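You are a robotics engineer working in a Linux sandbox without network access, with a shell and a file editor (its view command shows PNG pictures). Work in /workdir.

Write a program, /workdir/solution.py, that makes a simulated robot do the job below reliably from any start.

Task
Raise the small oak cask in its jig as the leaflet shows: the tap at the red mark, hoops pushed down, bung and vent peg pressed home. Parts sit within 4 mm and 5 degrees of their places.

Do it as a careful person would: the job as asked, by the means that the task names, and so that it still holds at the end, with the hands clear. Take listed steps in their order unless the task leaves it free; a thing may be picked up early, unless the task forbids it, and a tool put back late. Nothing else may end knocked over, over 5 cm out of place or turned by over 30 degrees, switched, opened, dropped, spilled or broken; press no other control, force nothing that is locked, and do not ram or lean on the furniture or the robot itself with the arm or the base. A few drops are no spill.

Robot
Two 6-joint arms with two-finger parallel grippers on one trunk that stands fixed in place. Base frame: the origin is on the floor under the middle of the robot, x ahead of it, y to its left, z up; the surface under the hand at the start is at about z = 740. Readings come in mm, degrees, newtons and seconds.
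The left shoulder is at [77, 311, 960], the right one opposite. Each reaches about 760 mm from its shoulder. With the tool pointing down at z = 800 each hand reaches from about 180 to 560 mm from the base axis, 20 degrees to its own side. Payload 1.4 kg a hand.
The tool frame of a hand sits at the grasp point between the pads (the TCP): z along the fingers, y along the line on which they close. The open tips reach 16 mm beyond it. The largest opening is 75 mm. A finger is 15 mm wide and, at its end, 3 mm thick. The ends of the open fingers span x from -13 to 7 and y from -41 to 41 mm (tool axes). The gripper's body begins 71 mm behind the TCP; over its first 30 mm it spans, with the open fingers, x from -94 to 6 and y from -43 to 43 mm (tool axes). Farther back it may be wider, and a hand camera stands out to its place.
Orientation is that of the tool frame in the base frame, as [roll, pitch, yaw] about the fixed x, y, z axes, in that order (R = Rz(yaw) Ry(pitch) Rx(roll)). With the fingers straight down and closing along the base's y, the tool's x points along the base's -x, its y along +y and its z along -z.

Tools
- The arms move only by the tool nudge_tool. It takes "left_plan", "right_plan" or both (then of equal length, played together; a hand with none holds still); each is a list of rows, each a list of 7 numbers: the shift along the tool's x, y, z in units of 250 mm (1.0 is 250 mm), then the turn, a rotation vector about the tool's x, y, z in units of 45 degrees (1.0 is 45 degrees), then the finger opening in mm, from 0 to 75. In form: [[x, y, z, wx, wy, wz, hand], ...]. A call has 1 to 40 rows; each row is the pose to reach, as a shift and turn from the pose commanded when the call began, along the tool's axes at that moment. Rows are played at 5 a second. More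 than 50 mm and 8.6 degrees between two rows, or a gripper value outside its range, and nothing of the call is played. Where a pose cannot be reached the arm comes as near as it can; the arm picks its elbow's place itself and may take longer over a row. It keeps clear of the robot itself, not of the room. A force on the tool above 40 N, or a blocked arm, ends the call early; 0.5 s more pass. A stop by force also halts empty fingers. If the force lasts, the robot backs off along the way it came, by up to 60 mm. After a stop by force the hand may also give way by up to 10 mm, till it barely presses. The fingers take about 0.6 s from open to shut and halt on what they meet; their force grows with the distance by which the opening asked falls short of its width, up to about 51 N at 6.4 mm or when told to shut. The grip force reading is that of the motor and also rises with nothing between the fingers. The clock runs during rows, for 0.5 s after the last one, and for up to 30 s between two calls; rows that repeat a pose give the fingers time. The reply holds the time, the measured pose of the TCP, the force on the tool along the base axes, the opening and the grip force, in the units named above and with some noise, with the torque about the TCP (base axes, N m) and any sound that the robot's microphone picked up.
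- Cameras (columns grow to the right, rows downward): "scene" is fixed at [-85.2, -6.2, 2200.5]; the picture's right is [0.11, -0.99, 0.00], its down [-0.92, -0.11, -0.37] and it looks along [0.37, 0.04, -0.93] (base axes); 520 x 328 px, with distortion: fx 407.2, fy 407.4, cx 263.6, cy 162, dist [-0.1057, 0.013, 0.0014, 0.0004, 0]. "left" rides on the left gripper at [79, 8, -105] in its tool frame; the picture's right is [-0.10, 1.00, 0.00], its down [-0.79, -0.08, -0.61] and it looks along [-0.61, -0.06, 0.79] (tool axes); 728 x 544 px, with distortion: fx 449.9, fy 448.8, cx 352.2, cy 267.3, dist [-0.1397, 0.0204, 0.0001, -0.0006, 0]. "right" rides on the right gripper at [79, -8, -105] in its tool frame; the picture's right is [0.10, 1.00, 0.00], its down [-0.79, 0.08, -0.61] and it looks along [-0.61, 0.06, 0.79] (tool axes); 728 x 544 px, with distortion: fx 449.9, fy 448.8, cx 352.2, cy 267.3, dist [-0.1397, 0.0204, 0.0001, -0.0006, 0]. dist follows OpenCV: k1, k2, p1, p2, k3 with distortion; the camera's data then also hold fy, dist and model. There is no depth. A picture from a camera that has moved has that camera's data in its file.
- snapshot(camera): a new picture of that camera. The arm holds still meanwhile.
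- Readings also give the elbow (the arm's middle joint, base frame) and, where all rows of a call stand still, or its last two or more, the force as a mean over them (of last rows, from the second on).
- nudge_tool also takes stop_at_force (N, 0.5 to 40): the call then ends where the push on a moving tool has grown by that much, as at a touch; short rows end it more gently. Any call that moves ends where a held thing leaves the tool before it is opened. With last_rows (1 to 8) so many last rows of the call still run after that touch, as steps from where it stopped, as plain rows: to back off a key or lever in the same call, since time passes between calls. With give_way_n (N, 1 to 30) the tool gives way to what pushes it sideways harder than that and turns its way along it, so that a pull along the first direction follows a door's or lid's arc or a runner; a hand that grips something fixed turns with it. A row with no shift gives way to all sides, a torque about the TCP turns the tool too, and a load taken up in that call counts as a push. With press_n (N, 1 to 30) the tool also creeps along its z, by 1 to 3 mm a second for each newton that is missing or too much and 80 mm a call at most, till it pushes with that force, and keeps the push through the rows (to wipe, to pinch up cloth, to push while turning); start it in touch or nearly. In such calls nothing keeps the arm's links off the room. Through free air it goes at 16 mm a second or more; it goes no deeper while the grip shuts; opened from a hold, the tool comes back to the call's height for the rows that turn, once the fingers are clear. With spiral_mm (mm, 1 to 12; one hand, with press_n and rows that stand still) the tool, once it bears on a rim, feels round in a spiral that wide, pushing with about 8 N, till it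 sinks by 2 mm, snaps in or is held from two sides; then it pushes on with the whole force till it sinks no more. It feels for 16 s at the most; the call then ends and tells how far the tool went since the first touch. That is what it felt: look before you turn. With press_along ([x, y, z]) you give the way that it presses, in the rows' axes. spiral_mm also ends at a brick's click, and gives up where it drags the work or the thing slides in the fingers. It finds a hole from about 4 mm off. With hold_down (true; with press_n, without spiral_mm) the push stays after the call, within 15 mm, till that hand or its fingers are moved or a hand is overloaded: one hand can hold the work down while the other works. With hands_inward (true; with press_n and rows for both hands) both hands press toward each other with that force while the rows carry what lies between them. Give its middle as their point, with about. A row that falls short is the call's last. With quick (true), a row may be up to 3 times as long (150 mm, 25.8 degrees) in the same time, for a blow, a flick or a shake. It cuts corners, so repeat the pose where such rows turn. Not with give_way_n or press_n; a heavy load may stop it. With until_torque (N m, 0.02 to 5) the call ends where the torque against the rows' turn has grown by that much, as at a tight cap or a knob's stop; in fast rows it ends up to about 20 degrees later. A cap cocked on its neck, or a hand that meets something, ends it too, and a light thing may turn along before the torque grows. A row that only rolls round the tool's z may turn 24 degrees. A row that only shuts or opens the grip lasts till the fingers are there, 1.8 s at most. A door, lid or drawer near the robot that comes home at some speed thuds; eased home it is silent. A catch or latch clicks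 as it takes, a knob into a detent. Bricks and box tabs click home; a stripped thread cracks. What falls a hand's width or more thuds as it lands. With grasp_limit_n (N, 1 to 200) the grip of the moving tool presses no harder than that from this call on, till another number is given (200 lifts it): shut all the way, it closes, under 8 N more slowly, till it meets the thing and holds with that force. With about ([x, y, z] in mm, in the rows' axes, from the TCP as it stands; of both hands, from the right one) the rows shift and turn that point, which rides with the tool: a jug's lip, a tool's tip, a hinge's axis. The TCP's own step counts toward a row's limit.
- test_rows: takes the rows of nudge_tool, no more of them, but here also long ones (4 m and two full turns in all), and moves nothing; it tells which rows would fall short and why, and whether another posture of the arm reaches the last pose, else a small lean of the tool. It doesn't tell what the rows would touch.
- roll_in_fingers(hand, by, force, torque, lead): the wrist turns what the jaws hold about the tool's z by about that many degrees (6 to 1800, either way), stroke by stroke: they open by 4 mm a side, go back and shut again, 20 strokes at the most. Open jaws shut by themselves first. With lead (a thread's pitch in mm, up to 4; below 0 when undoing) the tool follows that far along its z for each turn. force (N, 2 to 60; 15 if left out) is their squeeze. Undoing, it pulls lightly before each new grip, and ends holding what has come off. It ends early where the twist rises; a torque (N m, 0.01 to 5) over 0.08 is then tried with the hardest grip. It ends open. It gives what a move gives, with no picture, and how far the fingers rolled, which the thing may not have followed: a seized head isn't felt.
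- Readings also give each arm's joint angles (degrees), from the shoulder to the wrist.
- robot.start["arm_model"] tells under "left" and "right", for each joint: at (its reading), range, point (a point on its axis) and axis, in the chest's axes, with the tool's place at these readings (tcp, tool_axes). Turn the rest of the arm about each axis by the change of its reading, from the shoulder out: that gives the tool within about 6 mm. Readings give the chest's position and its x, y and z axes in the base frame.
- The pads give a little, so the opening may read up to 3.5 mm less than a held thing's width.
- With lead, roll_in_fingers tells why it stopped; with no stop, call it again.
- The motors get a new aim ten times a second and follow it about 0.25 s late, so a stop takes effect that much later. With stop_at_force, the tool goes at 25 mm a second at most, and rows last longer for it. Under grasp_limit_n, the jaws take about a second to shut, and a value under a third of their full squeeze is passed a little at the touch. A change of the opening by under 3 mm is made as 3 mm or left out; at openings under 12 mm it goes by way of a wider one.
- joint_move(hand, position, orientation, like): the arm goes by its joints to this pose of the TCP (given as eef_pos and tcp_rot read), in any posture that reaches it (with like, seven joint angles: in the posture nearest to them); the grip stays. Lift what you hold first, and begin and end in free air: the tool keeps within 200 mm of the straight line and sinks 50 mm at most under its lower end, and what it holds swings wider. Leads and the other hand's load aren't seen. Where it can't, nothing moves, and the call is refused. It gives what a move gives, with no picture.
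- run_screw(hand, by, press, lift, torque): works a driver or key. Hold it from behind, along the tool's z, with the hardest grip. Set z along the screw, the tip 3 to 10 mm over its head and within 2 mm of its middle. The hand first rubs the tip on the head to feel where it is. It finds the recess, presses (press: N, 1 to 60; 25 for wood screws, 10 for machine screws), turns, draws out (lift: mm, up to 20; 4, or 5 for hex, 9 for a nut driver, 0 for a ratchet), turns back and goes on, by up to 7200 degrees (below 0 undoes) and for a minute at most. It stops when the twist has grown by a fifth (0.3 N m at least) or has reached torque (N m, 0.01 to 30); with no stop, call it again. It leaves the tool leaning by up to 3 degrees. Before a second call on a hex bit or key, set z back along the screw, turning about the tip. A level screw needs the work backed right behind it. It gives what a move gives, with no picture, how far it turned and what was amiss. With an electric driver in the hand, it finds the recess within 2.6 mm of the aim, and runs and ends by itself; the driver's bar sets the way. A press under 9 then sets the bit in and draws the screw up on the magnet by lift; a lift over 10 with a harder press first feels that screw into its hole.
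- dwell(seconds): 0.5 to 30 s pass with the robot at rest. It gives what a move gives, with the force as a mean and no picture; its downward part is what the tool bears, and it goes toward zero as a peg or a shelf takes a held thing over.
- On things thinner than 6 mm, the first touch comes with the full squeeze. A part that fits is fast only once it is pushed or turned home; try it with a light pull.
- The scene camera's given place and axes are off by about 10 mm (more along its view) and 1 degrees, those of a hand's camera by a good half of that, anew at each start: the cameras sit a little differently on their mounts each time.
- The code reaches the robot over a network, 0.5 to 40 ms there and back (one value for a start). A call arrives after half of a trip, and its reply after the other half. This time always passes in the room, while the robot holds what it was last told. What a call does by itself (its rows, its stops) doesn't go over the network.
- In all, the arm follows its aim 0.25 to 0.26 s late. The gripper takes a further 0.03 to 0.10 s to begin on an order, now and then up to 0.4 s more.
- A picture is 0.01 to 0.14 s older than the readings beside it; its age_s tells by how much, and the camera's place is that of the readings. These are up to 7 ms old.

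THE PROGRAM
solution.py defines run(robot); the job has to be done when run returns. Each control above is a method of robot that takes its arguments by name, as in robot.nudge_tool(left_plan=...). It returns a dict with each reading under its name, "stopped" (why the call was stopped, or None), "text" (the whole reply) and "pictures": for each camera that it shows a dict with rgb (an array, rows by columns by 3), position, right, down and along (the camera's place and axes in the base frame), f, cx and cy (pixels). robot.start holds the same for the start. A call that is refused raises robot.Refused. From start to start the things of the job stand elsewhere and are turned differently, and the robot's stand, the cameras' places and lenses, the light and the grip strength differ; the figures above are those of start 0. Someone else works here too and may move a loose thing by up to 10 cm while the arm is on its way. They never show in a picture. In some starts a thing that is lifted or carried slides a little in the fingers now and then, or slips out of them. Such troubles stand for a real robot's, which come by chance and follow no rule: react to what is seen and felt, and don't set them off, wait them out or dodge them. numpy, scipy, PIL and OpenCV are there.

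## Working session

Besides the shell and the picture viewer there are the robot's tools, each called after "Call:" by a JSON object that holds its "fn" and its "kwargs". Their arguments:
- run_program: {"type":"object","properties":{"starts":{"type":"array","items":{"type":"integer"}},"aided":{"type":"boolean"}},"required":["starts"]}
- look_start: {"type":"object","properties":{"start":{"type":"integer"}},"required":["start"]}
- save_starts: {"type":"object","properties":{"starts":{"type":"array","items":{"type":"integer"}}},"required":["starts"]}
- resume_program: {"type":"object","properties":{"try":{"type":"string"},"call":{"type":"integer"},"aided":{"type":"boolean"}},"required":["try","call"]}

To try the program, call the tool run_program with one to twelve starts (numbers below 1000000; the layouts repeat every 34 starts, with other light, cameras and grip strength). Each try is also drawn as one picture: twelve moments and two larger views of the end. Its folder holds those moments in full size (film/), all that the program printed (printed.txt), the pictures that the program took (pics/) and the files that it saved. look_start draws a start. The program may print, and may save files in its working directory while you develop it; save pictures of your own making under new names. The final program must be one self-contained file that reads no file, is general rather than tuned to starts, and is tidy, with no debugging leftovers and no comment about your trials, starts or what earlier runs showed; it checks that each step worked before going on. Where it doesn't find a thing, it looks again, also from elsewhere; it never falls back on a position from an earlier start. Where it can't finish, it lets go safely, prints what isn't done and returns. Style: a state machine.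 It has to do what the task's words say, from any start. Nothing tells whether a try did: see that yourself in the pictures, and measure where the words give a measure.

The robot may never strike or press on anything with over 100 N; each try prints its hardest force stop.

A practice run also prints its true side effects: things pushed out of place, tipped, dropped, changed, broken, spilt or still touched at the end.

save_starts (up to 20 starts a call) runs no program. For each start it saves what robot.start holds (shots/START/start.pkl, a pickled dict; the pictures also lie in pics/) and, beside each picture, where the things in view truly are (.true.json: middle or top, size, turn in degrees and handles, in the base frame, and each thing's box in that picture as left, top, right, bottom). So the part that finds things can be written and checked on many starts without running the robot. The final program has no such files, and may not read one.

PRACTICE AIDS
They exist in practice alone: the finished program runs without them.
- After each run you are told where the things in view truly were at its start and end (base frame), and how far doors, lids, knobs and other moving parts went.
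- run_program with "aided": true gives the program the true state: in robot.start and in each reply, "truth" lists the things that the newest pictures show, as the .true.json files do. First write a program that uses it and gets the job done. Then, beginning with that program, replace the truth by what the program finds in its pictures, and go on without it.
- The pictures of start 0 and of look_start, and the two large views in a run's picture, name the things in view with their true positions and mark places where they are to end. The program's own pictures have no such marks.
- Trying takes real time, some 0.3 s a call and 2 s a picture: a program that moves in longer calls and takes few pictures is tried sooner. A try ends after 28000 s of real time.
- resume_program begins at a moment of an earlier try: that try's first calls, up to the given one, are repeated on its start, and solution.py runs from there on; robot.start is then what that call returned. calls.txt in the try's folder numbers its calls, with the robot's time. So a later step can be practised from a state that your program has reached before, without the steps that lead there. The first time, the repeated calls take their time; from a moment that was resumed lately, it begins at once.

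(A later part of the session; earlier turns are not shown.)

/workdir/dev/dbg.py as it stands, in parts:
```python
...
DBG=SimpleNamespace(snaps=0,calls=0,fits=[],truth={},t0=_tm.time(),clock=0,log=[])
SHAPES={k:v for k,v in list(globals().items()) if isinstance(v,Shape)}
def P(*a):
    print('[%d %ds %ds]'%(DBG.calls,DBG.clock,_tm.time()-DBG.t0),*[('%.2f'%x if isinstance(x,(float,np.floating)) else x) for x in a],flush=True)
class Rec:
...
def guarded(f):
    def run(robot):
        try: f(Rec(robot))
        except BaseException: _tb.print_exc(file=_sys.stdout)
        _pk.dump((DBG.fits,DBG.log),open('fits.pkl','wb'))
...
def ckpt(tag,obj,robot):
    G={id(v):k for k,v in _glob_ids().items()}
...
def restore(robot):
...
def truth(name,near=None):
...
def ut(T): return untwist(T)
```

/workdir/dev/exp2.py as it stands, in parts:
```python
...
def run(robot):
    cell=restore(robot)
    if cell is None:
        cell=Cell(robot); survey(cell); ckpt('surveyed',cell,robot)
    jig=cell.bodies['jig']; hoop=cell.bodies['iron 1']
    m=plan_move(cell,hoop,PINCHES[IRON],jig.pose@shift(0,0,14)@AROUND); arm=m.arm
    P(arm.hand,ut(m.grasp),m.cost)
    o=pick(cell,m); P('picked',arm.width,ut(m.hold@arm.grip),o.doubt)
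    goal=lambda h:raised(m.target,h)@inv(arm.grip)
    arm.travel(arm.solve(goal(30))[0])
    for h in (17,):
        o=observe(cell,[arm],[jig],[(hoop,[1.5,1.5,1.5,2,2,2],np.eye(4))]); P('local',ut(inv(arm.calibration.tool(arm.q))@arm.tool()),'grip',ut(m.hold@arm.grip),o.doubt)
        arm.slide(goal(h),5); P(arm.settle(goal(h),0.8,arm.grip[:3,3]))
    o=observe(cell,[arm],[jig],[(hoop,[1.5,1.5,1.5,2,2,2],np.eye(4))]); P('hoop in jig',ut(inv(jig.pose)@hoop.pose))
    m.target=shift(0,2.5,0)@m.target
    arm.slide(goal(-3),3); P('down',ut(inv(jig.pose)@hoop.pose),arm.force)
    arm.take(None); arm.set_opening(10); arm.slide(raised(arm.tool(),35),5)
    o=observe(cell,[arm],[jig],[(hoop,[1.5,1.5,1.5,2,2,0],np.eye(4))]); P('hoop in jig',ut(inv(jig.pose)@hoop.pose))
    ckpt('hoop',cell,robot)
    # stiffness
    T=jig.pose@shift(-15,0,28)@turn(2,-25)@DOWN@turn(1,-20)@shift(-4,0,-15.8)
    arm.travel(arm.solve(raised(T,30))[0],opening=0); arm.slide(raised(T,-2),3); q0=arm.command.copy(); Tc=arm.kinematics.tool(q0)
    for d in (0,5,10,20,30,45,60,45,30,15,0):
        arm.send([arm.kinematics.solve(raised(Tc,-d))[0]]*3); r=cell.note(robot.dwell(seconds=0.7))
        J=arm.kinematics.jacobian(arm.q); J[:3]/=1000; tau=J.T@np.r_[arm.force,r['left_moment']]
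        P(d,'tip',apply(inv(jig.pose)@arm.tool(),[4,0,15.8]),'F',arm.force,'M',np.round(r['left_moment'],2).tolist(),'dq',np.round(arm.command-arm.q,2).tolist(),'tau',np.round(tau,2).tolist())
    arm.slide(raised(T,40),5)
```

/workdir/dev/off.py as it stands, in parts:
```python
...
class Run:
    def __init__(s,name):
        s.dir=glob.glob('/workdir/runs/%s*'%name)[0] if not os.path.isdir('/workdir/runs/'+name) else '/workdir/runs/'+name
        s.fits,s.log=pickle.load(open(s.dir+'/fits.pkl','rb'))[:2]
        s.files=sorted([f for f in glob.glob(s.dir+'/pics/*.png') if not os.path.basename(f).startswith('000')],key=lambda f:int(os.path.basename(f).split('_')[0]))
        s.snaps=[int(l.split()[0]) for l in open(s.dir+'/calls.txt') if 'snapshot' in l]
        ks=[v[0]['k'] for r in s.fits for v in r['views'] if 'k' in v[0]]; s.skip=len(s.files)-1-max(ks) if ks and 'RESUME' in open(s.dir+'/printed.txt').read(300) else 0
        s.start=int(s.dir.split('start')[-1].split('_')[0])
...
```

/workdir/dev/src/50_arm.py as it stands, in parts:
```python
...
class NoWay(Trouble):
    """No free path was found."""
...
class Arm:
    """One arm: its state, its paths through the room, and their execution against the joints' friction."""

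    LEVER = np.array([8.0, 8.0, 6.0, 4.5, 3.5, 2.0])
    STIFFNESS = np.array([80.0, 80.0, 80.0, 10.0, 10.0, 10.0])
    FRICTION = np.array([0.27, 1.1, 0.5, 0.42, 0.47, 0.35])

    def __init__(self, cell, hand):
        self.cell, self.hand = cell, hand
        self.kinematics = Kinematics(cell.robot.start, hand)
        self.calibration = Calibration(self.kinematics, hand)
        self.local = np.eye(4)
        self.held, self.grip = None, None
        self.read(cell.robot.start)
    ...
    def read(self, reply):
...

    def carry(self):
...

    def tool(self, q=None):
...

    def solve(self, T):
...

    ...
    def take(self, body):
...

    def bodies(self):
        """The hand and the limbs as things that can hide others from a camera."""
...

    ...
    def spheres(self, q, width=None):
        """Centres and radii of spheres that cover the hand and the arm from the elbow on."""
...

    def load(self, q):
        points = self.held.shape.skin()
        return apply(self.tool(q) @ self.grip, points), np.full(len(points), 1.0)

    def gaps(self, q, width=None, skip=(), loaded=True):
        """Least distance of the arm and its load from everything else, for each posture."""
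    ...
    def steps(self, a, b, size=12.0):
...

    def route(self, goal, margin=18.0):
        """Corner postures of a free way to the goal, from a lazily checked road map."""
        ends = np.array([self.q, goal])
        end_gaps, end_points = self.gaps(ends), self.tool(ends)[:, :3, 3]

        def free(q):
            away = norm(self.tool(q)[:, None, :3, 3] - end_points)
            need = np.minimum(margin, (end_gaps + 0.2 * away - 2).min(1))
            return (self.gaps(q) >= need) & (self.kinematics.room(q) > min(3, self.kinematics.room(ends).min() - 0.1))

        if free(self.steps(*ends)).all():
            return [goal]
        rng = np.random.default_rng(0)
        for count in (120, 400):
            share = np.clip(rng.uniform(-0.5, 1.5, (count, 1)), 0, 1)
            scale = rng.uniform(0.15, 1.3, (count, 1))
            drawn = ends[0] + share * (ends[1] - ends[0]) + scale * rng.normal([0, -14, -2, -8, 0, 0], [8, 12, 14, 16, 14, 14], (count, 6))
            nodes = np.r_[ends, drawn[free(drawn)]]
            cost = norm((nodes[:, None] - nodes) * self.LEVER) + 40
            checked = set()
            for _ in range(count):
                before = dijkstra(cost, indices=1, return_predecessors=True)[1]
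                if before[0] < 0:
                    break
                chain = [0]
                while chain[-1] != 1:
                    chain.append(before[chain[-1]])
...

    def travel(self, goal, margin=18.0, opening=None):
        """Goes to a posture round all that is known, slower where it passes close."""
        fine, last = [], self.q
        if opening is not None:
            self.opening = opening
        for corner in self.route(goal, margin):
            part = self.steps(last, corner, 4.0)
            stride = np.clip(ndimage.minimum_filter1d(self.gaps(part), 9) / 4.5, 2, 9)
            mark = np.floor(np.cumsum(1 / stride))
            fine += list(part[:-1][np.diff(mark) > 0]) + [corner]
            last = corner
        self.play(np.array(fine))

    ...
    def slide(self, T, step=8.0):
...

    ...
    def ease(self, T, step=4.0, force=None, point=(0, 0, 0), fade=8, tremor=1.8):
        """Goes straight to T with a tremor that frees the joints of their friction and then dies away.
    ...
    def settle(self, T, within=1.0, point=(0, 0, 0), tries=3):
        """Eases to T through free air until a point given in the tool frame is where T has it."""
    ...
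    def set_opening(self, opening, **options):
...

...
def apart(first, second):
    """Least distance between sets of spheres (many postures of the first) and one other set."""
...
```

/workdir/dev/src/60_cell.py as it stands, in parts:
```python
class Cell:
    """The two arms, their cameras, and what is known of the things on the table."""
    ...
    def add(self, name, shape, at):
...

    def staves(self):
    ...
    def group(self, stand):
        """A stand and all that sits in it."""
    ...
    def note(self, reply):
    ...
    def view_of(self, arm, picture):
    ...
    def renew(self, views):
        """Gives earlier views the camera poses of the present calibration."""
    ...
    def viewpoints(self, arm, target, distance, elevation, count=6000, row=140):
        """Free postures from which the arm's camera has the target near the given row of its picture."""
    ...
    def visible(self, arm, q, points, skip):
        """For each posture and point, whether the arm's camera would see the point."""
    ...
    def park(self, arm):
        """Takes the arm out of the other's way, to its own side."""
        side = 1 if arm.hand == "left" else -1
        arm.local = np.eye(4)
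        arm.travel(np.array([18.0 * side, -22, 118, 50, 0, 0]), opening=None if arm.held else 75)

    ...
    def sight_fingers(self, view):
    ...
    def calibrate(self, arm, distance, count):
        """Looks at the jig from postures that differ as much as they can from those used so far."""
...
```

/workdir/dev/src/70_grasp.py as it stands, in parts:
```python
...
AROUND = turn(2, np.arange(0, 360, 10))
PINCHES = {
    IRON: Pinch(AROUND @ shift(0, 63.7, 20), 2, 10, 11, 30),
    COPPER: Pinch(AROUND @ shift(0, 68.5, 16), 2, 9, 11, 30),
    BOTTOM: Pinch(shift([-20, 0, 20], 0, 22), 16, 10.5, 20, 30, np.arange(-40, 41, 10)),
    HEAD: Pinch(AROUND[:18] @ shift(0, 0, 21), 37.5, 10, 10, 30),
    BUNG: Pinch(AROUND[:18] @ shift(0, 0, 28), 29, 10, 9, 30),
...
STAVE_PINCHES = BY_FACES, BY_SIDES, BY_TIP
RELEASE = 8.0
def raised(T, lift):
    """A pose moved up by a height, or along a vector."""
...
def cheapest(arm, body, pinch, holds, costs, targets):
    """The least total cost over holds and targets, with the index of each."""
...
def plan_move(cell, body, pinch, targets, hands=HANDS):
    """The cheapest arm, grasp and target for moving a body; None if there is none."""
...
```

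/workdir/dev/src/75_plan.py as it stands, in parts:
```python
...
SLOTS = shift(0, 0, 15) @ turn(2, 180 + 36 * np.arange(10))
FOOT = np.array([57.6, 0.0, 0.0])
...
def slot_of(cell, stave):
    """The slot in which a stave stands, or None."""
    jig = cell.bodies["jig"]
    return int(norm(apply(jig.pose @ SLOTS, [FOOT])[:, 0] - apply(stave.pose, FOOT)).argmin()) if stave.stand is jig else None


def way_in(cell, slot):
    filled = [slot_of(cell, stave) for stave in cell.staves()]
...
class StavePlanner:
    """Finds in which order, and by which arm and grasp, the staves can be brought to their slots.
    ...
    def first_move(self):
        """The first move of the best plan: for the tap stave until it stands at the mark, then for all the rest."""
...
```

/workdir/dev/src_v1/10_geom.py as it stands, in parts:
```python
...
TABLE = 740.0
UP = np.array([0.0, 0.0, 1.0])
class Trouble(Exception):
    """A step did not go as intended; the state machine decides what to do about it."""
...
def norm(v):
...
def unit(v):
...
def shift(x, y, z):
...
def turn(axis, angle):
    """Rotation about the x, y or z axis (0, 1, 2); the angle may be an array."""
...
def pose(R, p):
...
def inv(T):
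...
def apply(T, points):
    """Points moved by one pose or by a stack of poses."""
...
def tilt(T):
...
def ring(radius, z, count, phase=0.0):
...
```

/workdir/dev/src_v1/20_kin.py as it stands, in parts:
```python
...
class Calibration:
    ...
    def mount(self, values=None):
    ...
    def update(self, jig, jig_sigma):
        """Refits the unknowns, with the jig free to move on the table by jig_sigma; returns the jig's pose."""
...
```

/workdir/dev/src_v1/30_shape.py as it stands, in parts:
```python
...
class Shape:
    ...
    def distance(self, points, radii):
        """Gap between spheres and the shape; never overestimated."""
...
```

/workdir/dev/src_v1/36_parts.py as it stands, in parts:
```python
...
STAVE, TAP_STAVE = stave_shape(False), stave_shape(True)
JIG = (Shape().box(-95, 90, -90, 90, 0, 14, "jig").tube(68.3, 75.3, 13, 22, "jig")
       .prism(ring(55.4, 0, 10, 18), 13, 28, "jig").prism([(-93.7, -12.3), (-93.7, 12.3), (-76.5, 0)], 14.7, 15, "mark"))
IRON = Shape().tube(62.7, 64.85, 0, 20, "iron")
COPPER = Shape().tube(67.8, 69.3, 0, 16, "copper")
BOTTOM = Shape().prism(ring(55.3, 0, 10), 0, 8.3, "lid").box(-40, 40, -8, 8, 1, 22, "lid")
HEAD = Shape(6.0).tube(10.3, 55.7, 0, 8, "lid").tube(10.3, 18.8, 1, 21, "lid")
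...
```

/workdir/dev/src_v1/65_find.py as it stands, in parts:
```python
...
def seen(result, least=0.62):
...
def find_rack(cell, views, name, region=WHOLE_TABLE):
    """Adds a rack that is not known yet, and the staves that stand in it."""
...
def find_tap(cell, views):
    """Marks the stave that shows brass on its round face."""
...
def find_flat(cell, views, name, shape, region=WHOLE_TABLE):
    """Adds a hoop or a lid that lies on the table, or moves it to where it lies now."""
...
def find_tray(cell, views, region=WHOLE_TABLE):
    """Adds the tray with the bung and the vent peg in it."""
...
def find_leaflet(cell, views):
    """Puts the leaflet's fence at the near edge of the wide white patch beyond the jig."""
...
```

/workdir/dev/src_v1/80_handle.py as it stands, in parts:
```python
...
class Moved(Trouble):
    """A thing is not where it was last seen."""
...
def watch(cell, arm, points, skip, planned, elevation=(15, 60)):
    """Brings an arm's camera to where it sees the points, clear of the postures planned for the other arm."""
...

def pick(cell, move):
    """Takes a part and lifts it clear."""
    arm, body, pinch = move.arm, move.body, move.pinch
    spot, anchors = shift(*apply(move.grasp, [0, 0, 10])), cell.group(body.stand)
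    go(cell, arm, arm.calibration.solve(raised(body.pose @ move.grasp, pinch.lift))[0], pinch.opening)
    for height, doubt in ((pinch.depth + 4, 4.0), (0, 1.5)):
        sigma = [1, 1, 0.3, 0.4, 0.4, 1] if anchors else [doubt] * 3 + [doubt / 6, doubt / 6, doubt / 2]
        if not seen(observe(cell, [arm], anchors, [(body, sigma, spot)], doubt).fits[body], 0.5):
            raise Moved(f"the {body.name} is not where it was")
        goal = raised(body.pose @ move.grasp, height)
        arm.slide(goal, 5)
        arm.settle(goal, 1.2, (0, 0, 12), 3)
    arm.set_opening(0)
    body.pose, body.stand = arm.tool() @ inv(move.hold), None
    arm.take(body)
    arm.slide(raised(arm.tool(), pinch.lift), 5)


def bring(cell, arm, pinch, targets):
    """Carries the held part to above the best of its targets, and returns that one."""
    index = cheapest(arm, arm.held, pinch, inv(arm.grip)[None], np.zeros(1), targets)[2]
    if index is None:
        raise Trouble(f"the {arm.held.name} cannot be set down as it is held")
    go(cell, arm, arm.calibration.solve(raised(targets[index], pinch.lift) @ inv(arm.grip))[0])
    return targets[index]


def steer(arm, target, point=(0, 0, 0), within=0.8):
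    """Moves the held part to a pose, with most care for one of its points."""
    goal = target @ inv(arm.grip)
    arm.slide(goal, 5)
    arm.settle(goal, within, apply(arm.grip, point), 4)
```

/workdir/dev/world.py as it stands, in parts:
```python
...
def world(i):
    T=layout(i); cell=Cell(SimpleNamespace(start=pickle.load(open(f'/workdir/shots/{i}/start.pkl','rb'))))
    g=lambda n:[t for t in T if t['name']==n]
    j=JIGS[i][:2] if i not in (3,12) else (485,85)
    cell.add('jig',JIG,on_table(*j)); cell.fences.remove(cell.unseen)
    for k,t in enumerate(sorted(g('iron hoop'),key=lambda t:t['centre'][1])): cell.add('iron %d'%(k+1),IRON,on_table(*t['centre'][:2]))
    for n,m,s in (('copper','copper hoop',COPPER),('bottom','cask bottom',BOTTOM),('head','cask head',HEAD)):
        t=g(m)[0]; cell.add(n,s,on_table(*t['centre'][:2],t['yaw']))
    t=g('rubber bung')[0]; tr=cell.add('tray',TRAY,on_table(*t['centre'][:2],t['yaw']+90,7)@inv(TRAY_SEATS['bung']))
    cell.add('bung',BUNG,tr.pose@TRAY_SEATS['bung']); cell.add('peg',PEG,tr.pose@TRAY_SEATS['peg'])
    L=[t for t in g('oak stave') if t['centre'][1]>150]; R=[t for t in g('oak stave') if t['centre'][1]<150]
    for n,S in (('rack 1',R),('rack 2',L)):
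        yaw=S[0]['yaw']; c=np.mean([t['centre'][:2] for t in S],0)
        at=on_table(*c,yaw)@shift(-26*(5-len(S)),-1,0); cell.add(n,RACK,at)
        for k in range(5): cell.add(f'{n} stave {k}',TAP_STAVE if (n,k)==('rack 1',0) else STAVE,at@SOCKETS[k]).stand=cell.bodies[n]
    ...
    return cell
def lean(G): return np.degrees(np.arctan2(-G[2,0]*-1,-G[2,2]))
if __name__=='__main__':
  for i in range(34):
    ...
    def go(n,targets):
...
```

```bash
cd /workdir/dev; python - <<'EOF'
s=open('src/80_handle.py').read()
a=s.index('def pick(cell, move):')
s=s[:a]+'''def pick(cell, move):
    """Takes a part and lifts it clear."""
    arm, body, pinch = move.arm, move.body, move.pinch
    spot, anchors = shift(*apply(move.grasp, [0, 0, 10])), cell.group(body.stand)
    slot = slot_of(cell, body)
    away = pinch.lift * UP if slot is None else body.pose[:3, :3] @ way_in(cell, slot)
    go(cell, arm, arm.calibration.solve(raised(body.pose @ move.grasp, pinch.lift))[0], pinch.opening)
    for height, doubt in ((pinch.depth + 5, 4.0), (0, 1.5)):
        sigma = [1, 1, 0.3, 0.4, 0.4, 1] if anchors else [doubt] * 3 + [doubt / 6, doubt / 6, doubt / 2]
        if not seen(observe(cell, [arm], anchors, [(body, sigma, spot)], doubt).fits[body], 0.5):
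            raise Moved(f"the {body.name} is not where it was")
        arm.settle(raised(body.pose @ move.grasp, height), 1.6 + height / 8, (0, 0, 12), 2)
    arm.set_opening(0)
    if not 0.55 * pinch.width < arm.width < pinch.width + 4:
        raise Moved(f"the fingers have missed the {body.name}")
    body.pose, body.stand = arm.tool() @ inv(move.hold), None
    arm.take(body)
    arm.ease(raised(arm.tool(), 24), fade=0)
    arm.slide(raised(arm.tool(), away - 24 * UP))


def bring(cell, arm, pinch, targets):
    """Carries the held part to above the best of its targets, and returns that one."""
    index = cheapest(arm, arm.held, pinch, inv(arm.grip)[None], np.zeros(1), targets)[2]
    if index is None:
        raise Trouble(f"the {arm.held.name} cannot be set down as it is held")
    go(cell, arm, arm.calibration.solve(raised(targets[index], pinch.lift) @ inv(arm.grip))[0])
    return targets[index]


def steer(arm, target, point=(0, 0, 0), within=1.0):
    """Moves the held part through free air to a pose, with most care for one of its points."""
    arm.settle(target @ inv(arm.grip), within, apply(arm.grip, point))


def press(arm, target, force, point=(0, 0, 0), **options):
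    """Moves the held part toward a pose, to push at one of its points with a force given in that pose's axes."""
    arm.ease(target @ inv(arm.grip), 3, target[:3, :3] @ force, apply(arm.grip, point), **options)


def let_go(arm, pinch):
    """Opens the fingers a little and lifts them off."""
    arm.ease(arm.tool(), fade=4, tremor=1.2)
    arm.take(None)
    arm.set_opening(pinch.width + RELEASE)
    arm.ease(raised(arm.tool(), pinch.depth + 4), fade=0, tremor=1.5)
    arm.slide(raised(arm.tool(), pinch.lift - pinch.depth - 4))
'''
open('src/80_handle.py','w').write(s)
s=open('src/75_plan.py').read()
s=s.replace("if stave.stand is jig else None","if stave.stand is jig else None")
s=s.replace('''    jig = cell.bodies["jig"]
    return int(norm(apply(jig.pose @ SLOTS, [FOOT])[:, 0] - apply(stave.pose, FOOT)).argmin()) if stave.stand is jig else None
''','''    jig = cell.bodies["jig"]
    if stave.stand is not jig or stave not in cell.staves():
        return None
    return int(norm(apply(jig.pose @ SLOTS, [FOOT])[:, 0] - apply(stave.pose, FOOT)).argmin())
''')
open('src/75_plan.py','w').write(s)
s=open('src/50_arm.py').read()
s=s.replace('''            nodes = np.r_[ends, drawn[free(drawn)]]
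''','''            near = shift(*rng.normal([0, 0, 45], 45, (count // 2, 3)).T) @ self.tool(ends)[np.arange(count // 2) % 2]
            drawn = np.r_[drawn, self.solve(near)[0]]
            nodes = np.r_[ends, drawn[free(drawn)]]
''').replace("end_gaps + 0.2 * away - 2","end_gaps + 0.15 * away - 2")
open('src/50_arm.py','w').write(s)
EOF
cat > src/85_steps.py <<'EOF'


# ---------------------------------------------------------------- putting parts in place

def offset(target, body, point=(0, 0, 0)):
    """How far a point of a body is from where a target pose has it, in the target's axes."""
    return apply(inv(target) @ body.pose, point) - point


def footing(cell):
    """The jig and what lies in it, as marks for the cameras."""
    return [body for body in cell.group(cell.bodies["jig"]) if body not in cell.staves()]


def lay_in_jig(cell, arm, pinch, targets):
    """Sets the held hoop or bottom down in the jig, and returns whether it lies right."""
    body, anchors = arm.held, footing(cell)
    loose = [(body, [1.5, 1.5, 1.5, 2, 2, 2 * (body.shape is BOTTOM)], np.eye(4))]
    target = bring(cell, arm, pinch, targets)
    for height in (17, 12):
        observe(cell, [arm], anchors, loose)
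        steer(arm, raised(target, height), within=height / 12)
    press(arm, target, [0, 0, -3])
    let_go(arm, pinch)
    observe(cell, [arm], anchors, loose)
    body.stand = cell.bodies["jig"]
    return norm(offset(target, body)) < 4 and tilt(body.pose) < 2.5


def stand_in_slot(cell, arm, pinch, slot):
    """Sets the held stave in a slot, while the other arm watches.

    Its foot is put on the hoop, slid inward against the bottom's edge and so let down into the groove.
    """
    stave, other, anchors = arm.held, cell.other(arm), footing(cell)
    target, way = cell.bodies["jig"].pose @ SLOTS[slot], way_in(cell, slot)

    def look(doubt):
        observe(cell, [other], anchors, [(stave, doubt * np.array([1, 1, 1, 0.4, 0.4, 0.6]), shift(58, 0, 60))])
        return offset(target, stave, FOOT)

    planned, room = arm.calibration.solve(target @ shift(*np.array([way * [1.7, 1.5, 1], way, [0, 0, 0]]).T) @ inv(arm.grip))
    first = 0 if room[0] > 8 and arm.gaps(planned[:1], skip=[other])[0] > 6 else 1
    go(cell, arm, planned[first])
    marks = np.r_[apply(stave.pose, [(62, y, z) for y in (-17, 17) for z in (0, 5, 60, 120)]),
                  apply(target, [(66, y, 22) for y in (-25, 0, 25)])]
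    watch(cell, other, marks, [stave], planned[first:])
    look(3.0)
    if way[0] > 5:
        steer(arm, target @ shift(way[0], 0.6 * way[1], 27), FOOT, 2.0)
        look(1.5)
    for _ in range(3):
        arm.ease(target @ shift(4.5, 0, 26) @ inv(arm.grip))
        if norm(look(1.2)[:2] - [4.5, 0]) < 2:
            break
    press(arm, target @ shift(4.5, 0, 19), [0, 0, -1], FOOT, fade=1)
    press(arm, target @ shift(-1, 0, 17), [-1, 0, -1], FOOT, fade=2, step=1.5)
    for _ in range(3):
        press(arm, target, [0, 0, -4], FOOT)
        miss = look(1.2)
        if miss[2] > 8 or abs(miss[1]) < 1.5:
            break
        arm.ease(target @ shift(0, -0.5 * miss[1], 5) @ inv(arm.grip), fade=3)
    if miss[2] > 4:
        arm.ease(target @ shift(*way) @ inv(arm.grip))
        raise Trouble(f"the {stave.name} has not gone into the groove")
    let_go(arm, pinch)
    stave.stand = cell.bodies["jig"]
    look(2.0)
EOF
sed -i 's/def press(arm, target, force, point=(0, 0, 0), \*\*options):/def press(arm, target, force, point=(0, 0, 0), step=3.0, **options):/; s/arm.ease(target @ inv(arm.grip), 3, target/arm.ease(target @ inv(arm.grip), step, target/' src/80_handle.py
cat > src/67_survey.py <<'EOF'


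FLAT_PARTS = {"first iron hoop": IRON, "second iron hoop": IRON, "copper hoop": COPPER, "bottom": BOTTOM, "head": HEAD}
SWEEPS = [{"left": [(430, 400), (660, 420), (660, 120), (500, 90)], "right": [(440, -380), (660, -250), (400, -130), (600, -30)]},
          {"left": [(350, 250), (550, 520), (750, 450), (700, 250), (720, 30)],
           "right": [(330, 0), (350, -300), (520, -470), (720, -330), (700, -100)]}]


def look_down(cell, arm, spot, distance=(300, 420)):
    """A picture of a spot on the table from as steeply above as the arm can get; None if it cannot."""
    target = np.r_[spot[:2], TABLE + 10]
    arm.local = np.eye(4)
    options = cell.viewpoints(arm, target, distance, (35, 88))
    options = options[arm.gaps(options) > 20] if len(options) else options
    if not len(options):
        return None
    steep = unit((arm.tool(options) @ arm.calibration.mount())[:, :3, 3] - target)[:, 2]
    clear = cell.visible(arm, options, target + ring(35, 0, 6), []).mean(1)
    arm.travel(options[np.argmax(steep + clear - np.abs(options[:, 4:]).sum(1) / 300)], 25, 75)
    return cell.look(arm)


def find_all(cell, views):
    """Adds what is not known yet, and returns the names of what is still missing."""
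    cell.renew(views)
    missing = [name for name in ("first rack", "second rack") if name not in cell.bodies and not find_rack(cell, views, name)]
    if not any(stave.shape is TAP_STAVE for stave in cell.staves()) and not find_tap(cell, views):
        missing.append("tap stave")
    missing += [name for name, shape in FLAT_PARTS.items() if name not in cell.bodies and not find_flat(cell, views, name, shape)]
    if "tray" not in cell.bodies and not find_tray(cell, views):
        missing.append("tray")
    return missing


def survey(cell):
    """Sweeps the table with both hand cameras, calibrates the arms on the jig and finds all parts."""
    views = [cell.view_of(arm, cell.robot.start["pictures"][arm.hand]) for arm in cell.arms.values()]
    for view in views:
        cell.sight_fingers(view)
        cell.arms[view.hand].calibration.update(np.eye(4), np.zeros(3))
    for arm in sorted(cell.arms.values(), key=lambda arm: -arm.tool()[2, 3]):
        cell.park(arm)
    missing = ["jig"]
    for sweep in SWEEPS:
        for arm in cell.arms.values():
            views += filter(None, (look_down(cell, arm, spot) for spot in sweep[arm.hand]))
            if "jig" not in cell.bodies:
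                at = next((at for at in map(cell.sight_jig, views[:-5:-1]) if at is not None), None)
                if at is not None:
                    cell.add("jig", JIG, at)
            if "jig" in cell.bodies and len(arm.calibration.sightings) < 4:
                views += cell.calibrate(arm, (280, 380), 6 if cell.jig_free else 4)
                cell.jig_free = False
            cell.park(arm)
        missing = find_all(cell, views) if "jig" in cell.bodies else missing
        if not missing:
            find_leaflet(cell, views)
            cell.fences.remove(cell.unseen)
            return
    raise Trouble("not found: " + ", ".join(missing))
EOF
python - <<'EOF'
s=open('/workdir/dev/dbg.py').read()
s=s.replace("""    print('[%d %ds %ds]'%(DBG.calls,DBG.clock,_tm.time()-DBG.t0),*[('%.2f'%x if isinstance(x,(float,np.floating)) else x) for x in a],flush=True)""",
"""    print('[%d %ds %ds]'%(DBG.calls,DBG.clock,_tm.process_time()),*[('%.2f'%x if isinstance(x,(float,np.floating)) else x) for x in a],file=_LOG,flush=True)""")
s=s.replace("def P(*a):","_LOG=open('log.txt','w')\ndef P(*a):")
s=s.replace("except BaseException: _tb.print_exc(file=_sys.stdout)","except BaseException as e: _tb.print_exc(file=_LOG); _LOG.flush(); print('CRASH',repr(e))")
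s+='''
def _wrap(name,after):
    f=globals()[name]
    def g(*a,**k):
        r=f(*a,**k); after(r,*a,**k); return r
    globals()[name]=g
_off=offset
def offset(target,body,point=(0,0,0)):
    r=_off(target,body,point); P('  offset',body.name,r,ut(inv(target)@body.pose)[3:]); return r
_wrap('press',lambda r,arm,target,force,point=(0,0,0),**k: P('  press',force,'->',_off(target,arm.held,point),ut(inv(target)@arm.held.pose)[3:],'F',target[:3,:3].T@arm.force,'w',arm.width))
_wrap('steer',lambda r,arm,target,point=(0,0,0),*a,**k: P('  steer',_off(target,arm.held,point),'sag',np.round(arm.sag,2).tolist()))
_wrap('pick',lambda r,cell,m: P('  picked',m.body.name,m.arm.hand,'w',m.arm.width,'q',m.arm.q))
_wrap('watch',lambda r,cell,arm,points,*a,**k: P('  watch from',(arm.tool()@arm.calibration.mount())[:3,3]-points.mean(0)))
'''
open('/workdir/dev/dbg.py','w').write(s)
s=open('/workdir/dev/off.py').read()
s=s.replace("open(s.dir+'/printed.txt').read(300)","open(s.dir+('/log.txt' if os.path.exists(s.dir+'/log.txt') else '/printed.txt')).read(300)")
open('/workdir/dev/off.py','w').write(s)
EOF
cat > exp6.py <<'EOF'
def hoops(cell):
    a,b=cell.bodies['first iron hoop'],cell.bodies['second iron hoop']
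    if a.pose[1,3]>b.pose[1,3]: a.pose,b.pose=b.pose,a.pose
@guarded
def run(robot):
    cell=restore(robot)
    if cell is None:
        cell=Cell(robot); survey(cell); hoops(cell); cell.note(robot.dwell(seconds=0.5)); ckpt('surveyed',cell,robot)
        for b in cell.bodies.values(): P(b.name,ut(b.pose))
    jig=cell.bodies['jig']
    for n,TG in (('first iron hoop',jig.pose@shift(0,0,15)@AROUND),('bottom',jig.pose@shift(0,0,29)@turn(2,[90,-90]))):
        b=cell.bodies[n]
        if b.stand is jig: continue
        m=plan_move(cell,b,PINCHES[b.shape],TG); pick(cell,m)
        if n=='bottom': observe(cell,[m.arm],[],[(b,[2,2,2,3,3,5],np.eye(4))])
        P('LAID',n,lay_in_jig(cell,m.arm,m.pinch,TG)); cell.note(robot.dwell(seconds=0.5)); ckpt(n,cell,robot)
    fails=0
    while any(s.stand is not jig for s in cell.staves()):
        m=StavePlanner(cell).first_move(); P('MOVE',m.body.name,slot_of(cell,m.body),'->',m.slot,m.arm.hand,STAVE_PINCHES.index(m.pinch),'lean',np.degrees(np.arccos(-m.grasp[2,2])))
        pick(cell,m)
        for k in range(3):
            try: stand_in_slot(cell,m.arm,m.pinch,m.slot); break
            except Trouble as e:
                P('TROUBLE',e)
                if k==2 or m.arm.held is None or m.arm.width<3: raise
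        P('TRUTH',truth('stave',apply(m.body.pose,[62,0,75])),'mine',apply(m.body.pose,[61.5,0,75])); cell.note(robot.dwell(seconds=0.5)); ckpt('stave',cell,robot)
EOF
cat > fake.py <<'EOF'
"""dry run: a robot that follows its commands exactly; no pictures"""
import world as W, core, sys, numpy as np, time
from core import *
G=core.__dict__
class Fake:
    def __init__(s,cell): s.cell=cell; s.clock=0; s.start=cell.robot.start
def send(self,commands,opening=None,**o):
    if opening is not None: self.opening=float(np.clip(opening,0,75))
    self.command=np.array(commands[-1]); self.q=self.command-self.sag; self.cell.robot.clock+=0.5+0.2*len(commands)
    self.width=self.opening if self.opening>1 else getattr(self,'expect',0); self.carry()
Arm.send=send; Arm.deflection=lambda s,f,p:np.zeros(6)
from collections import defaultdict
def observe(cell,arms,anchors,things,doubt=3):
    cell.robot.clock+=1.2
    return SimpleNamespace(views=[],fits=defaultdict(lambda:SimpleNamespace(share=1,faint=1,count=50)))
G['observe']=observe
_pick=G['pick']
def pick(cell,m): m.arm.expect=m.pinch.width; _pick(cell,m)
G['pick']=pick
def world(i):
    cell=W.world(i); cell.robot=Fake(cell)
    for a in cell.arms.values(): a.command=a.q.copy()
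    for o,n in (('iron 1','first iron hoop'),('iron 2','second iron hoop'),('copper','copper hoop')):
        cell.bodies[n]=cell.bodies.pop(o); cell.bodies[n].name=n
    for n in ('bung','peg'): cell.bodies[n].stand=cell.bodies['tray']
    return cell
if __name__=='__main__':
  for i in map(int,sys.argv[1:]):
    cell=world(i); jig=cell.bodies['jig']; B=cell.bodies; t=time.time(); out=[]
    B['first iron hoop'].pose=jig.pose@shift(0,0,15); B['bottom'].pose=jig.pose@shift(0,0,29)@turn(2,90); B['bottom'].stand=B['first iron hoop'].stand=jig
    try:
        while any(s.stand is not jig for s in cell.staves()):
            m=StavePlanner(cell).first_move(); out.append('%s%s%d>%d'%(m.arm.hand[0],'fst'[STAVE_PINCHES.index(m.pinch)],np.degrees(np.arccos(-m.grasp[2,2])).round(),m.slot))
            pick(cell,m); stand_in_slot(cell,m.arm,m.pinch,m.slot)
    except Trouble as e: out.append('FAIL '+str(e))
    print(i,' '.join(out),round(cell.robot.clock),round(time.time()-t),flush=True)
EOF
(timeout 550 python fake.py 0 1 2 3 > /tmp/a.txt 2>&1 &  timeout 550 python fake.py 4 5 6 7 > /tmp/b.txt 2>&1; wait); cat /tmp/a.txt /tmp/b.txt
```

```text
0 lf15>0 lf25>2 lf25>1 lf35>3 rf45>4 lf10>9 lf15>8 lf60>5 FAIL the right arm cannot get to a place to watch from 444 128
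1 lf25>0 lf35>1 rf35>2 lf5>9 rf35>3 rf40>4 lf10>8 lf45>5 FAIL the right arm cannot get to a place to watch from 462 126
2 lf35>0 lf45>3 ls40>5 rf40>9 rf45>4 lf60>3 lf30>2 FAIL no free way for the left arm 383 31
3 lf25>0 lf35>1 lf5>9 rf35>2 rf35>3 rf40>4 lf10>8 lf50>5 FAIL the right arm cannot get to a place to watch from 444 80
4 lf40>0 lf45>3 ls35>5 lf55>3 rf55>4 lf60>3 rf45>9 lf15>1 FAIL no free way for the left arm 455 55
5 rf30>0 lf45>3 rf40>4 lf60>3 FAIL no free way for the left arm 183 36
6 rf40>0 lf60>3 ls40>5 lf30>2 rf50>4 lf60>3 FAIL no free way for the left arm 298 40
7 rf30>0 rf35>9 rf15>2 rf40>4 FAIL the left arm cannot get to a place to watch from 187 81
```

```bash
cd /workdir/dev; cat > t8.py <<'EOF'
from fake import *
import fake
_route=Arm.route
def route(s,goal,margin=18.):
    t=time.time()
    try: r=_route(s,goal,margin); ok=len(r)
    except NoWay: ok=0
    if ok==0 or time.time()-t>1.5:
        print('route',s.hand,ok,'%.1fs'%(time.time()-t),'held',s.held and s.held.name,'q',s.q.round(),'goal',goal.round(),'gaps',s.gaps(np.array([s.q,goal])),'other',s.cell.other(s).q.round())
        for q in (s.q,goal):
            p,r_=s.spheres(q); out=[]
            for b in [*s.cell.bodies.values(),*s.cell.fences]:
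                if b is s.held: continue
                d=b.shape.distance(apply(inv(b.pose),p),r_).min(); e=b.shape.distance(apply(inv(b.pose),s.load(q)[0]),s.load(q)[1]).min() if s.held else 99
                if min(d,e)<16: out.append('%s %.0f/%.0f'%(b.name,d,e))
            print('    ',out,'other',apart(s.spheres(q[None]),s.cell.other(s).spheres(s.cell.other(s).q)).round())
    if ok==0: raise NoWay('x')
    return r
Arm.route=route
for i in map(int,sys.argv[1:]):
    cell=world(i); jig=cell.bodies['jig']; B=cell.bodies
    B['first iron hoop'].pose=jig.pose@shift(0,0,15); B['bottom'].pose=jig.pose@shift(0,0,29)@turn(2,90); B['bottom'].stand=B['first iron hoop'].stand=jig
    try:
        while any(s.stand is not jig for s in cell.staves()):
            m=StavePlanner(cell).first_move(); print('%s %s%s%d>%d'%(m.body.name,m.arm.hand[0],'fst'[STAVE_PINCHES.index(m.pinch)],np.degrees(np.arccos(-m.grasp[2,2])).round(),m.slot))
            fake.pick(cell,m); stand_in_slot(cell,m.arm,m.pinch,m.slot)
    except Trouble as e: print('FAIL',e)
EOF
(timeout 550 python t8.py 5 2 > /tmp/a.txt 2>&1 &  timeout 550 python t8.py 7 > /tmp/b.txt 2>&1; wait); cat /tmp/a.txt /tmp/b.txt | cut -c1-210
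```

```text
rack 1 stave 0 rf30>0
rack 1 stave 1 lf45>3
rack 1 stave 1 rf40>4
rack 1 stave 3 lf60>3
route left 0 8.8s held None q [ -9.  36. 102.  -7.  44. -68.] goal [-50.  54.  40.  40.  44.  34.] gaps [23.44 29.97] other [-18. -22. 118.  50.   0.   0.]
     [] other [424.]
     [] other [107.]
route left 0 9.3s held None q [ -9.  36. 102.  -7.  44. -68.] goal [-50.  54.  40.  40.  44.  34.] gaps [23.44 29.97] other [-18. -22. 118.  50.   0.   0.]
     [] other [424.]
     [] other [107.]
FAIL x
rack 1 stave 0 lf35>0
route right 3 1.6s held None q [-18. -22. 118.  50.   0.   0.] goal [ 40.  32. 120. -36.  -0.  83.] gaps [80.   25.47] other [-19.  33.  60.  74.  33.  67.]
     [] other [393.]
     [] other [61.]
rack 1 stave 1 lf45>3
route right 3 1.6s held None q [ 40.  32. 120. -36.  -0.  83.] goal [-18. -22. 118.  50.   0.   0.] gaps [26.07 80.  ] other [-19.  35.  56.  76.  33.  67.]
     [] other [71.]
     [] other [395.]
rack 1 stave 1 ls40>5
rack 1 stave 2 rf40>9
rack 1 stave 4 rf45>4
rack 1 stave 3 lf60>3
rack 2 stave 3 lf30>2
route left 0 9.1s held rack 2 stave 3 q [ 3. 20. 79. 78. 30. 84.] goal [-33.  38.  52.  60.  -8. -13.] gaps [8.03 9.59] other [  8.  74.  43.  39. -75.  63.]
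     ['rack 2 145/13', 'rack 2 stave 2 33/8', 'rack 2 stave 4 31/8'] other [322.]
     ['jig 149/16', 'bottom 126/15', 'rack 1 stave 3 27/15', 'first iron hoop 142/10'] other [100.]
route left 0 7.2s held rack 2 stave 3 q [ 3. 20. 79. 78. 30. 84.] goal [-33.  38.  52.  60.  -8. -13.] gaps [8.03 9.59] other [-18. -22. 118.  50.   0.   0.]
     ['rack 2 145/13', 'rack 2 stave 2 33/8', 'rack 2 stave 4 31/8'] other [511.]
     ['jig 149/16', 'bottom 126/15', 'rack 1 stave 3 27/15', 'first iron hoop 142/10'] other [337.]
FAIL x
rack 1 stave 0 rf30>0
rack 1 stave 2 rf35>9
rack 1 stave 3 rf15>2
rack 1 stave 3 rf40>4
route left 0 12.8s held None q [ 11.  14. 137.  -8.  53. -52.] goal [ -0.  58.  54.  69.  62. -23.] gaps [22.13 28.73] other [ 36.  43.  48.  50. -12. -14.]
     [] other [223.]
     [] other [114.]
route left 0 15.0s held None q [ 11.  14. 137.  -8.  53. -52.] goal [-4. 54. 41. 87. 48. 80.] gaps [22.13 38.38] other [ 36.  43.  48.  50. -12. -14.]
     [] other [223.]
     [] other [71.]
route left 0 13.7s held None q [ 11.  14. 137.  -8.  53. -52.] goal [ -4.  69.  36.  87.  55. -83.] gaps [22.13 33.33] other [ 36.  43.  48.  50. -12. -14.]
     [] other [223.]
     [] other [60.]
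route left 0 10.7s held None q [ 11.  14. 137.  -8.  53. -52.] goal [-3. 36. 64. 72. 42.  2.] gaps [22.13 22.59] other [ 36.  43.  48.  50. -12. -14.]
     [] other [223.]
     [] other [85.]
FAIL the left arm cannot get to a place to watch from
```

```bash
cd /workdir/dev; python - <<'EOF'
s=open('src/50_arm.py').read()
a=s.index('    def route(self, goal'); b=s.index('    def travel(')
s=s[:a]+'''    def climb(self, q, spare, rng):
        """Postures that lead step by step from q up into open space and back toward the shoulder."""
        home, chain, gap = np.r_[q[0], self.FOLDED], [], self.gaps(q[None])[0]
        for _ in range(24):
            trials = q + unit(rng.normal(size=(48, 6)) * [1, 1, 1, 1, 0.6, 0.4]) * np.clip(1.5 * gap, 10, 45) / self.LEVER
            gaps = self.gaps(trials)
            low = np.min([(p[..., 2] - r).min(-1) for p, r in [self.spheres(trials)] + [self.load(trials)] * bool(self.held)], 0)
            merit = np.minimum(gaps, 30) + 0.6 * np.minimum(low, 950) - 0.3 * norm((trials - home) * self.LEVER)
            best = np.argmax(merit + 10 * np.minimum(spare(trials, gaps), 1))
            q, gap = trials[best], gaps[best]
            chain.append(q)
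            if low[best] > 950 and gap > 30:
                break
        return chain + [home]

    def route(self, goal, margin=18.0):
        """Corner postures of a free way to the goal, from a lazily checked road map."""
        ends = np.array([self.q, goal])
        end_gaps, end_points = self.gaps(ends), self.tool(ends)[:, :3, 3]
        least_room = min(3, self.kinematics.room(ends).min() - 0.1)

        def spare(q, gaps):
            away = norm(self.tool(q)[:, None, :3, 3] - end_points)
            need = np.minimum(margin, (end_gaps + 0.12 * away - 2).min(1))
            return np.minimum(gaps - need, 5 * (self.kinematics.room(q) - least_room))

        def free(a, b):
            q = self.steps(a, b)
            return all((spare(part, self.gaps(part)) >= 0).all() for part in (q[::5], q))

        if free(*ends):
            return [goal]
        rng, nodes, checked = np.random.default_rng(0), ends, {}
        for _ in range(3):
            nodes = np.concatenate([nodes, *(self.climb(end, spare, rng) for end in ends)])
            cost = norm((nodes[:, None] - nodes) * self.LEVER) ** 1.1 + 25
            for (i, j), good in checked.items():
                cost[i, j] = cost[j, i] = cost[i, j] * good
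            for _ in range(120):
                before, chain = dijkstra(cost, indices=1, return_predecessors=True)[1], [0]
                while chain[-1] != 1 and before[0] >= 0:
                    chain.append(before[chain[-1]])
                for i, j in zip(chain, chain[1:]):
                    if (i, j) not in checked:
                        checked[i, j] = free(nodes[i], nodes[j])
                    if not checked[i, j]:
                        cost[i, j] = cost[j, i] = 0
                        break
                else:
                    if before[0] < 0:
                        break
                    return list(nodes[chain[1:]])
        raise NoWay(f"no free way for the {self.hand} arm")

'''+s[b:]
s=s.replace('''    FRICTION = np.array''','''    FOLDED = np.array([-22.0, 118.0, 50.0, 0.0, 0.0])
    FRICTION = np.array''')
open('src/50_arm.py','w').write(s)
s=open('src/60_cell.py').read()
s=s.replace("np.array([18.0 * side, -22, 118, 50, 0, 0])","np.r_[18.0 * side, arm.FOLDED]")
open('src/60_cell.py','w').write(s)
EOF
(timeout 550 python t8.py 5 2 0 > /tmp/a.txt 2>&1 &  timeout 550 python t8.py 7 1 4 > /tmp/b.txt 2>&1; wait); cat /tmp/a.txt /tmp/b.txt | grep -v "^rack" | cut -c1-210
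```

```text
Traceback (most recent call last):
  File "/workdir/dev/t8.py", line 26, in <module>
    fake.pick(cell,m); stand_in_slot(cell,m.arm,m.pinch,m.slot)
                       ~~~~~~~~~~~~~^^^^^^^^^^^^^^^^^^^^^^^^^^^
  File "/workdir/dev/src/85_steps.py", line 47, in stand_in_slot
    watch(cell, other, marks, [stave], planned[first:])
    ~~~~~^^^^^^^^^^^^^^^^^^^^^^^^^^^^^^^^^^^^^^^^^^^^^^
  File "/workdir/dev/src/80_handle.py", line 61, in watch
    return None if (posture == arm.q).all() else arm.travel(posture, opening=75)
                                                 ~~~~~~~~~~^^^^^^^^^^^^^^^^^^^^^
  File "/workdir/dev/src/50_arm.py", line 180, in travel
    for corner in self.route(goal, margin):
                  ~~~~~~~~~~^^^^^^^^^^^^^^
  File "/workdir/dev/t8.py", line 6, in route
    try: r=_route(s,goal,margin); ok=len(r)
           ~~~~~~^^^^^^^^^^^^^^^
  File "/workdir/dev/src/50_arm.py", line 155, in route
    nodes = np.concatenate([nodes, *(self.climb(end, spare, rng) for end in ends)])
                           ^^^^^^^^^^^^^^^^^^^^^^^^^^^^^^^^^^^^^^^^^^^^^^^^^^^^^^^
  File "/workdir/dev/src/50_arm.py", line 155, in <genexpr>
    nodes = np.concatenate([nodes, *(self.climb(end, spare, rng) for end in ends)])
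                                     ~~~~~~~~~~^^^^^^^^^^^^^^^^^
  File "/workdir/dev/src/50_arm.py", line 127, in climb
    low = np.min([(p[..., 2] - r).min(-1) for p, r in [self.spheres(trials)] + [self.load(trials)] * bool(self.held)], 0)
                                                                                ~~~~~~~~~^^^^^^^^
  File "/workdir/dev/src/50_arm.py", line 102, in load
    points = self.held.shape.skin()
             ^^^^^^^^^^^^^^^
AttributeError: 'NoneType' object has no attribute 'shape'
Traceback (most recent call last):
  File "/workdir/dev/t8.py", line 26, in <module>
    fake.pick(cell,m); stand_in_slot(cell,m.arm,m.pinch,m.slot)
    ~~~~~~~~~^^^^^^^^
  File "/workdir/dev/fake.py", line 18, in pick
    def pick(cell,m): m.arm.expect=m.pinch.width; _pick(cell,m)
                                                  ~~~~~^^^^^^^^
  File "/workdir/dev/src/80_handle.py", line 73, in pick
    go(cell, arm, arm.calibration.solve(raised(body.pose @ move.grasp, pinch.lift))[0], pinch.opening)
    ~~^^^^^^^^^^^^^^^^^^^^^^^^^^^^^^^^^^^^^^^^^^^^^^^^^^^^^^^^^^^^^^^^^^^^^^^^^^^^^^^^^^^^^^^^^^^^^^^^
  File "/workdir/dev/src/80_handle.py", line 40, in go
    arm.travel(posture, opening=opening)
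    ~~~~~~~~~~^^^^^^^^^^^^^^^^^^^^^^^^^^
  File "/workdir/dev/src/50_arm.py", line 180, in travel
    for corner in self.route(goal, margin):
                  ~~~~~~~~~~^^^^^^^^^^^^^^
  File "/workdir/dev/t8.py", line 6, in route
    try: r=_route(s,goal,margin); ok=len(r)
           ~~~~~~^^^^^^^^^^^^^^^
  File "/workdir/dev/src/50_arm.py", line 155, in route
    nodes = np.concatenate([nodes, *(self.climb(end, spare, rng) for end in ends)])
                           ^^^^^^^^^^^^^^^^^^^^^^^^^^^^^^^^^^^^^^^^^^^^^^^^^^^^^^^
  File "/workdir/dev/src/50_arm.py", line 155, in <genexpr>
    nodes = np.concatenate([nodes, *(self.climb(end, spare, rng) for end in ends)])
                                     ~~~~~~~~~~^^^^^^^^^^^^^^^^^
  File "/workdir/dev/src/50_arm.py", line 127, in climb
    low = np.min([(p[..., 2] - r).min(-1) for p, r in [self.spheres(trials)] + [self.load(trials)] * bool(self.held)], 0)
                                                                                ~~~~~~~~~^^^^^^^^
  File "/workdir/dev/src/50_arm.py", line 102, in load
    points = self.held.shape.skin()
             ^^^^^^^^^^^^^^^
AttributeError: 'NoneType' object has no attribute 'shape'
```

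```bash
cd /workdir/dev; python - <<'EOF'
s=open('src/50_arm.py').read()
a=s.index('    def load(self, q):'); b=s.index('    # paths')
s=s[:a]+'''    def laden(self, q, width=None):
        """The same spheres, and more for the held thing."""
        points, radii = self.spheres(q, width)
        if not self.held:
            return points, radii
        skin = self.held.shape.skin()
        return np.concatenate([points, apply(self.tool(q) @ self.grip, skin)], -2), np.r_[radii, np.ones(len(skin))]

    def gaps(self, q, width=None, skip=(), loaded=True):
        """Least distance of the arm and its load from everything else, for each posture."""
        spheres, other = (self.laden if loaded else self.spheres)(q, width), self.cell.other(self)
        gap = self.cell.gaps(*spheres, (self.held, *skip))
        return gap if other in skip else np.minimum(gap, apart(spheres, other.spheres(other.q)) - 25)

'''+s[b:]
s=s.replace('''            gaps = self.gaps(trials)
            low = np.min([(p[..., 2] - r).min(-1) for p, r in [self.spheres(trials)] + [self.load(trials)] * bool(self.held)], 0)
''','''            gaps, (points, radii) = self.gaps(trials), self.laden(trials)
            low = (points[..., 2] - radii).min(-1)
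''')
open('src/50_arm.py','w').write(s)
EOF
sed -i 's/e=b.shape.distance(apply(inv(b.pose),s.load(q)\[0\]),s.load(q)\[1\]).min() if s.held else 99/e=b.shape.distance(apply(inv(b.pose),s.laden(q)[0]),s.laden(q)[1]).min()/' t8.py
(timeout 550 python t8.py 5 2 0 > /tmp/a.txt 2>&1 &  timeout 550 python t8.py 7 1 4 > /tmp/b.txt 2>&1; wait); cat /tmp/a.txt /tmp/b.txt | grep -v "^rack" | cut -c1-210 | head -60
```

```text
(no output)
```

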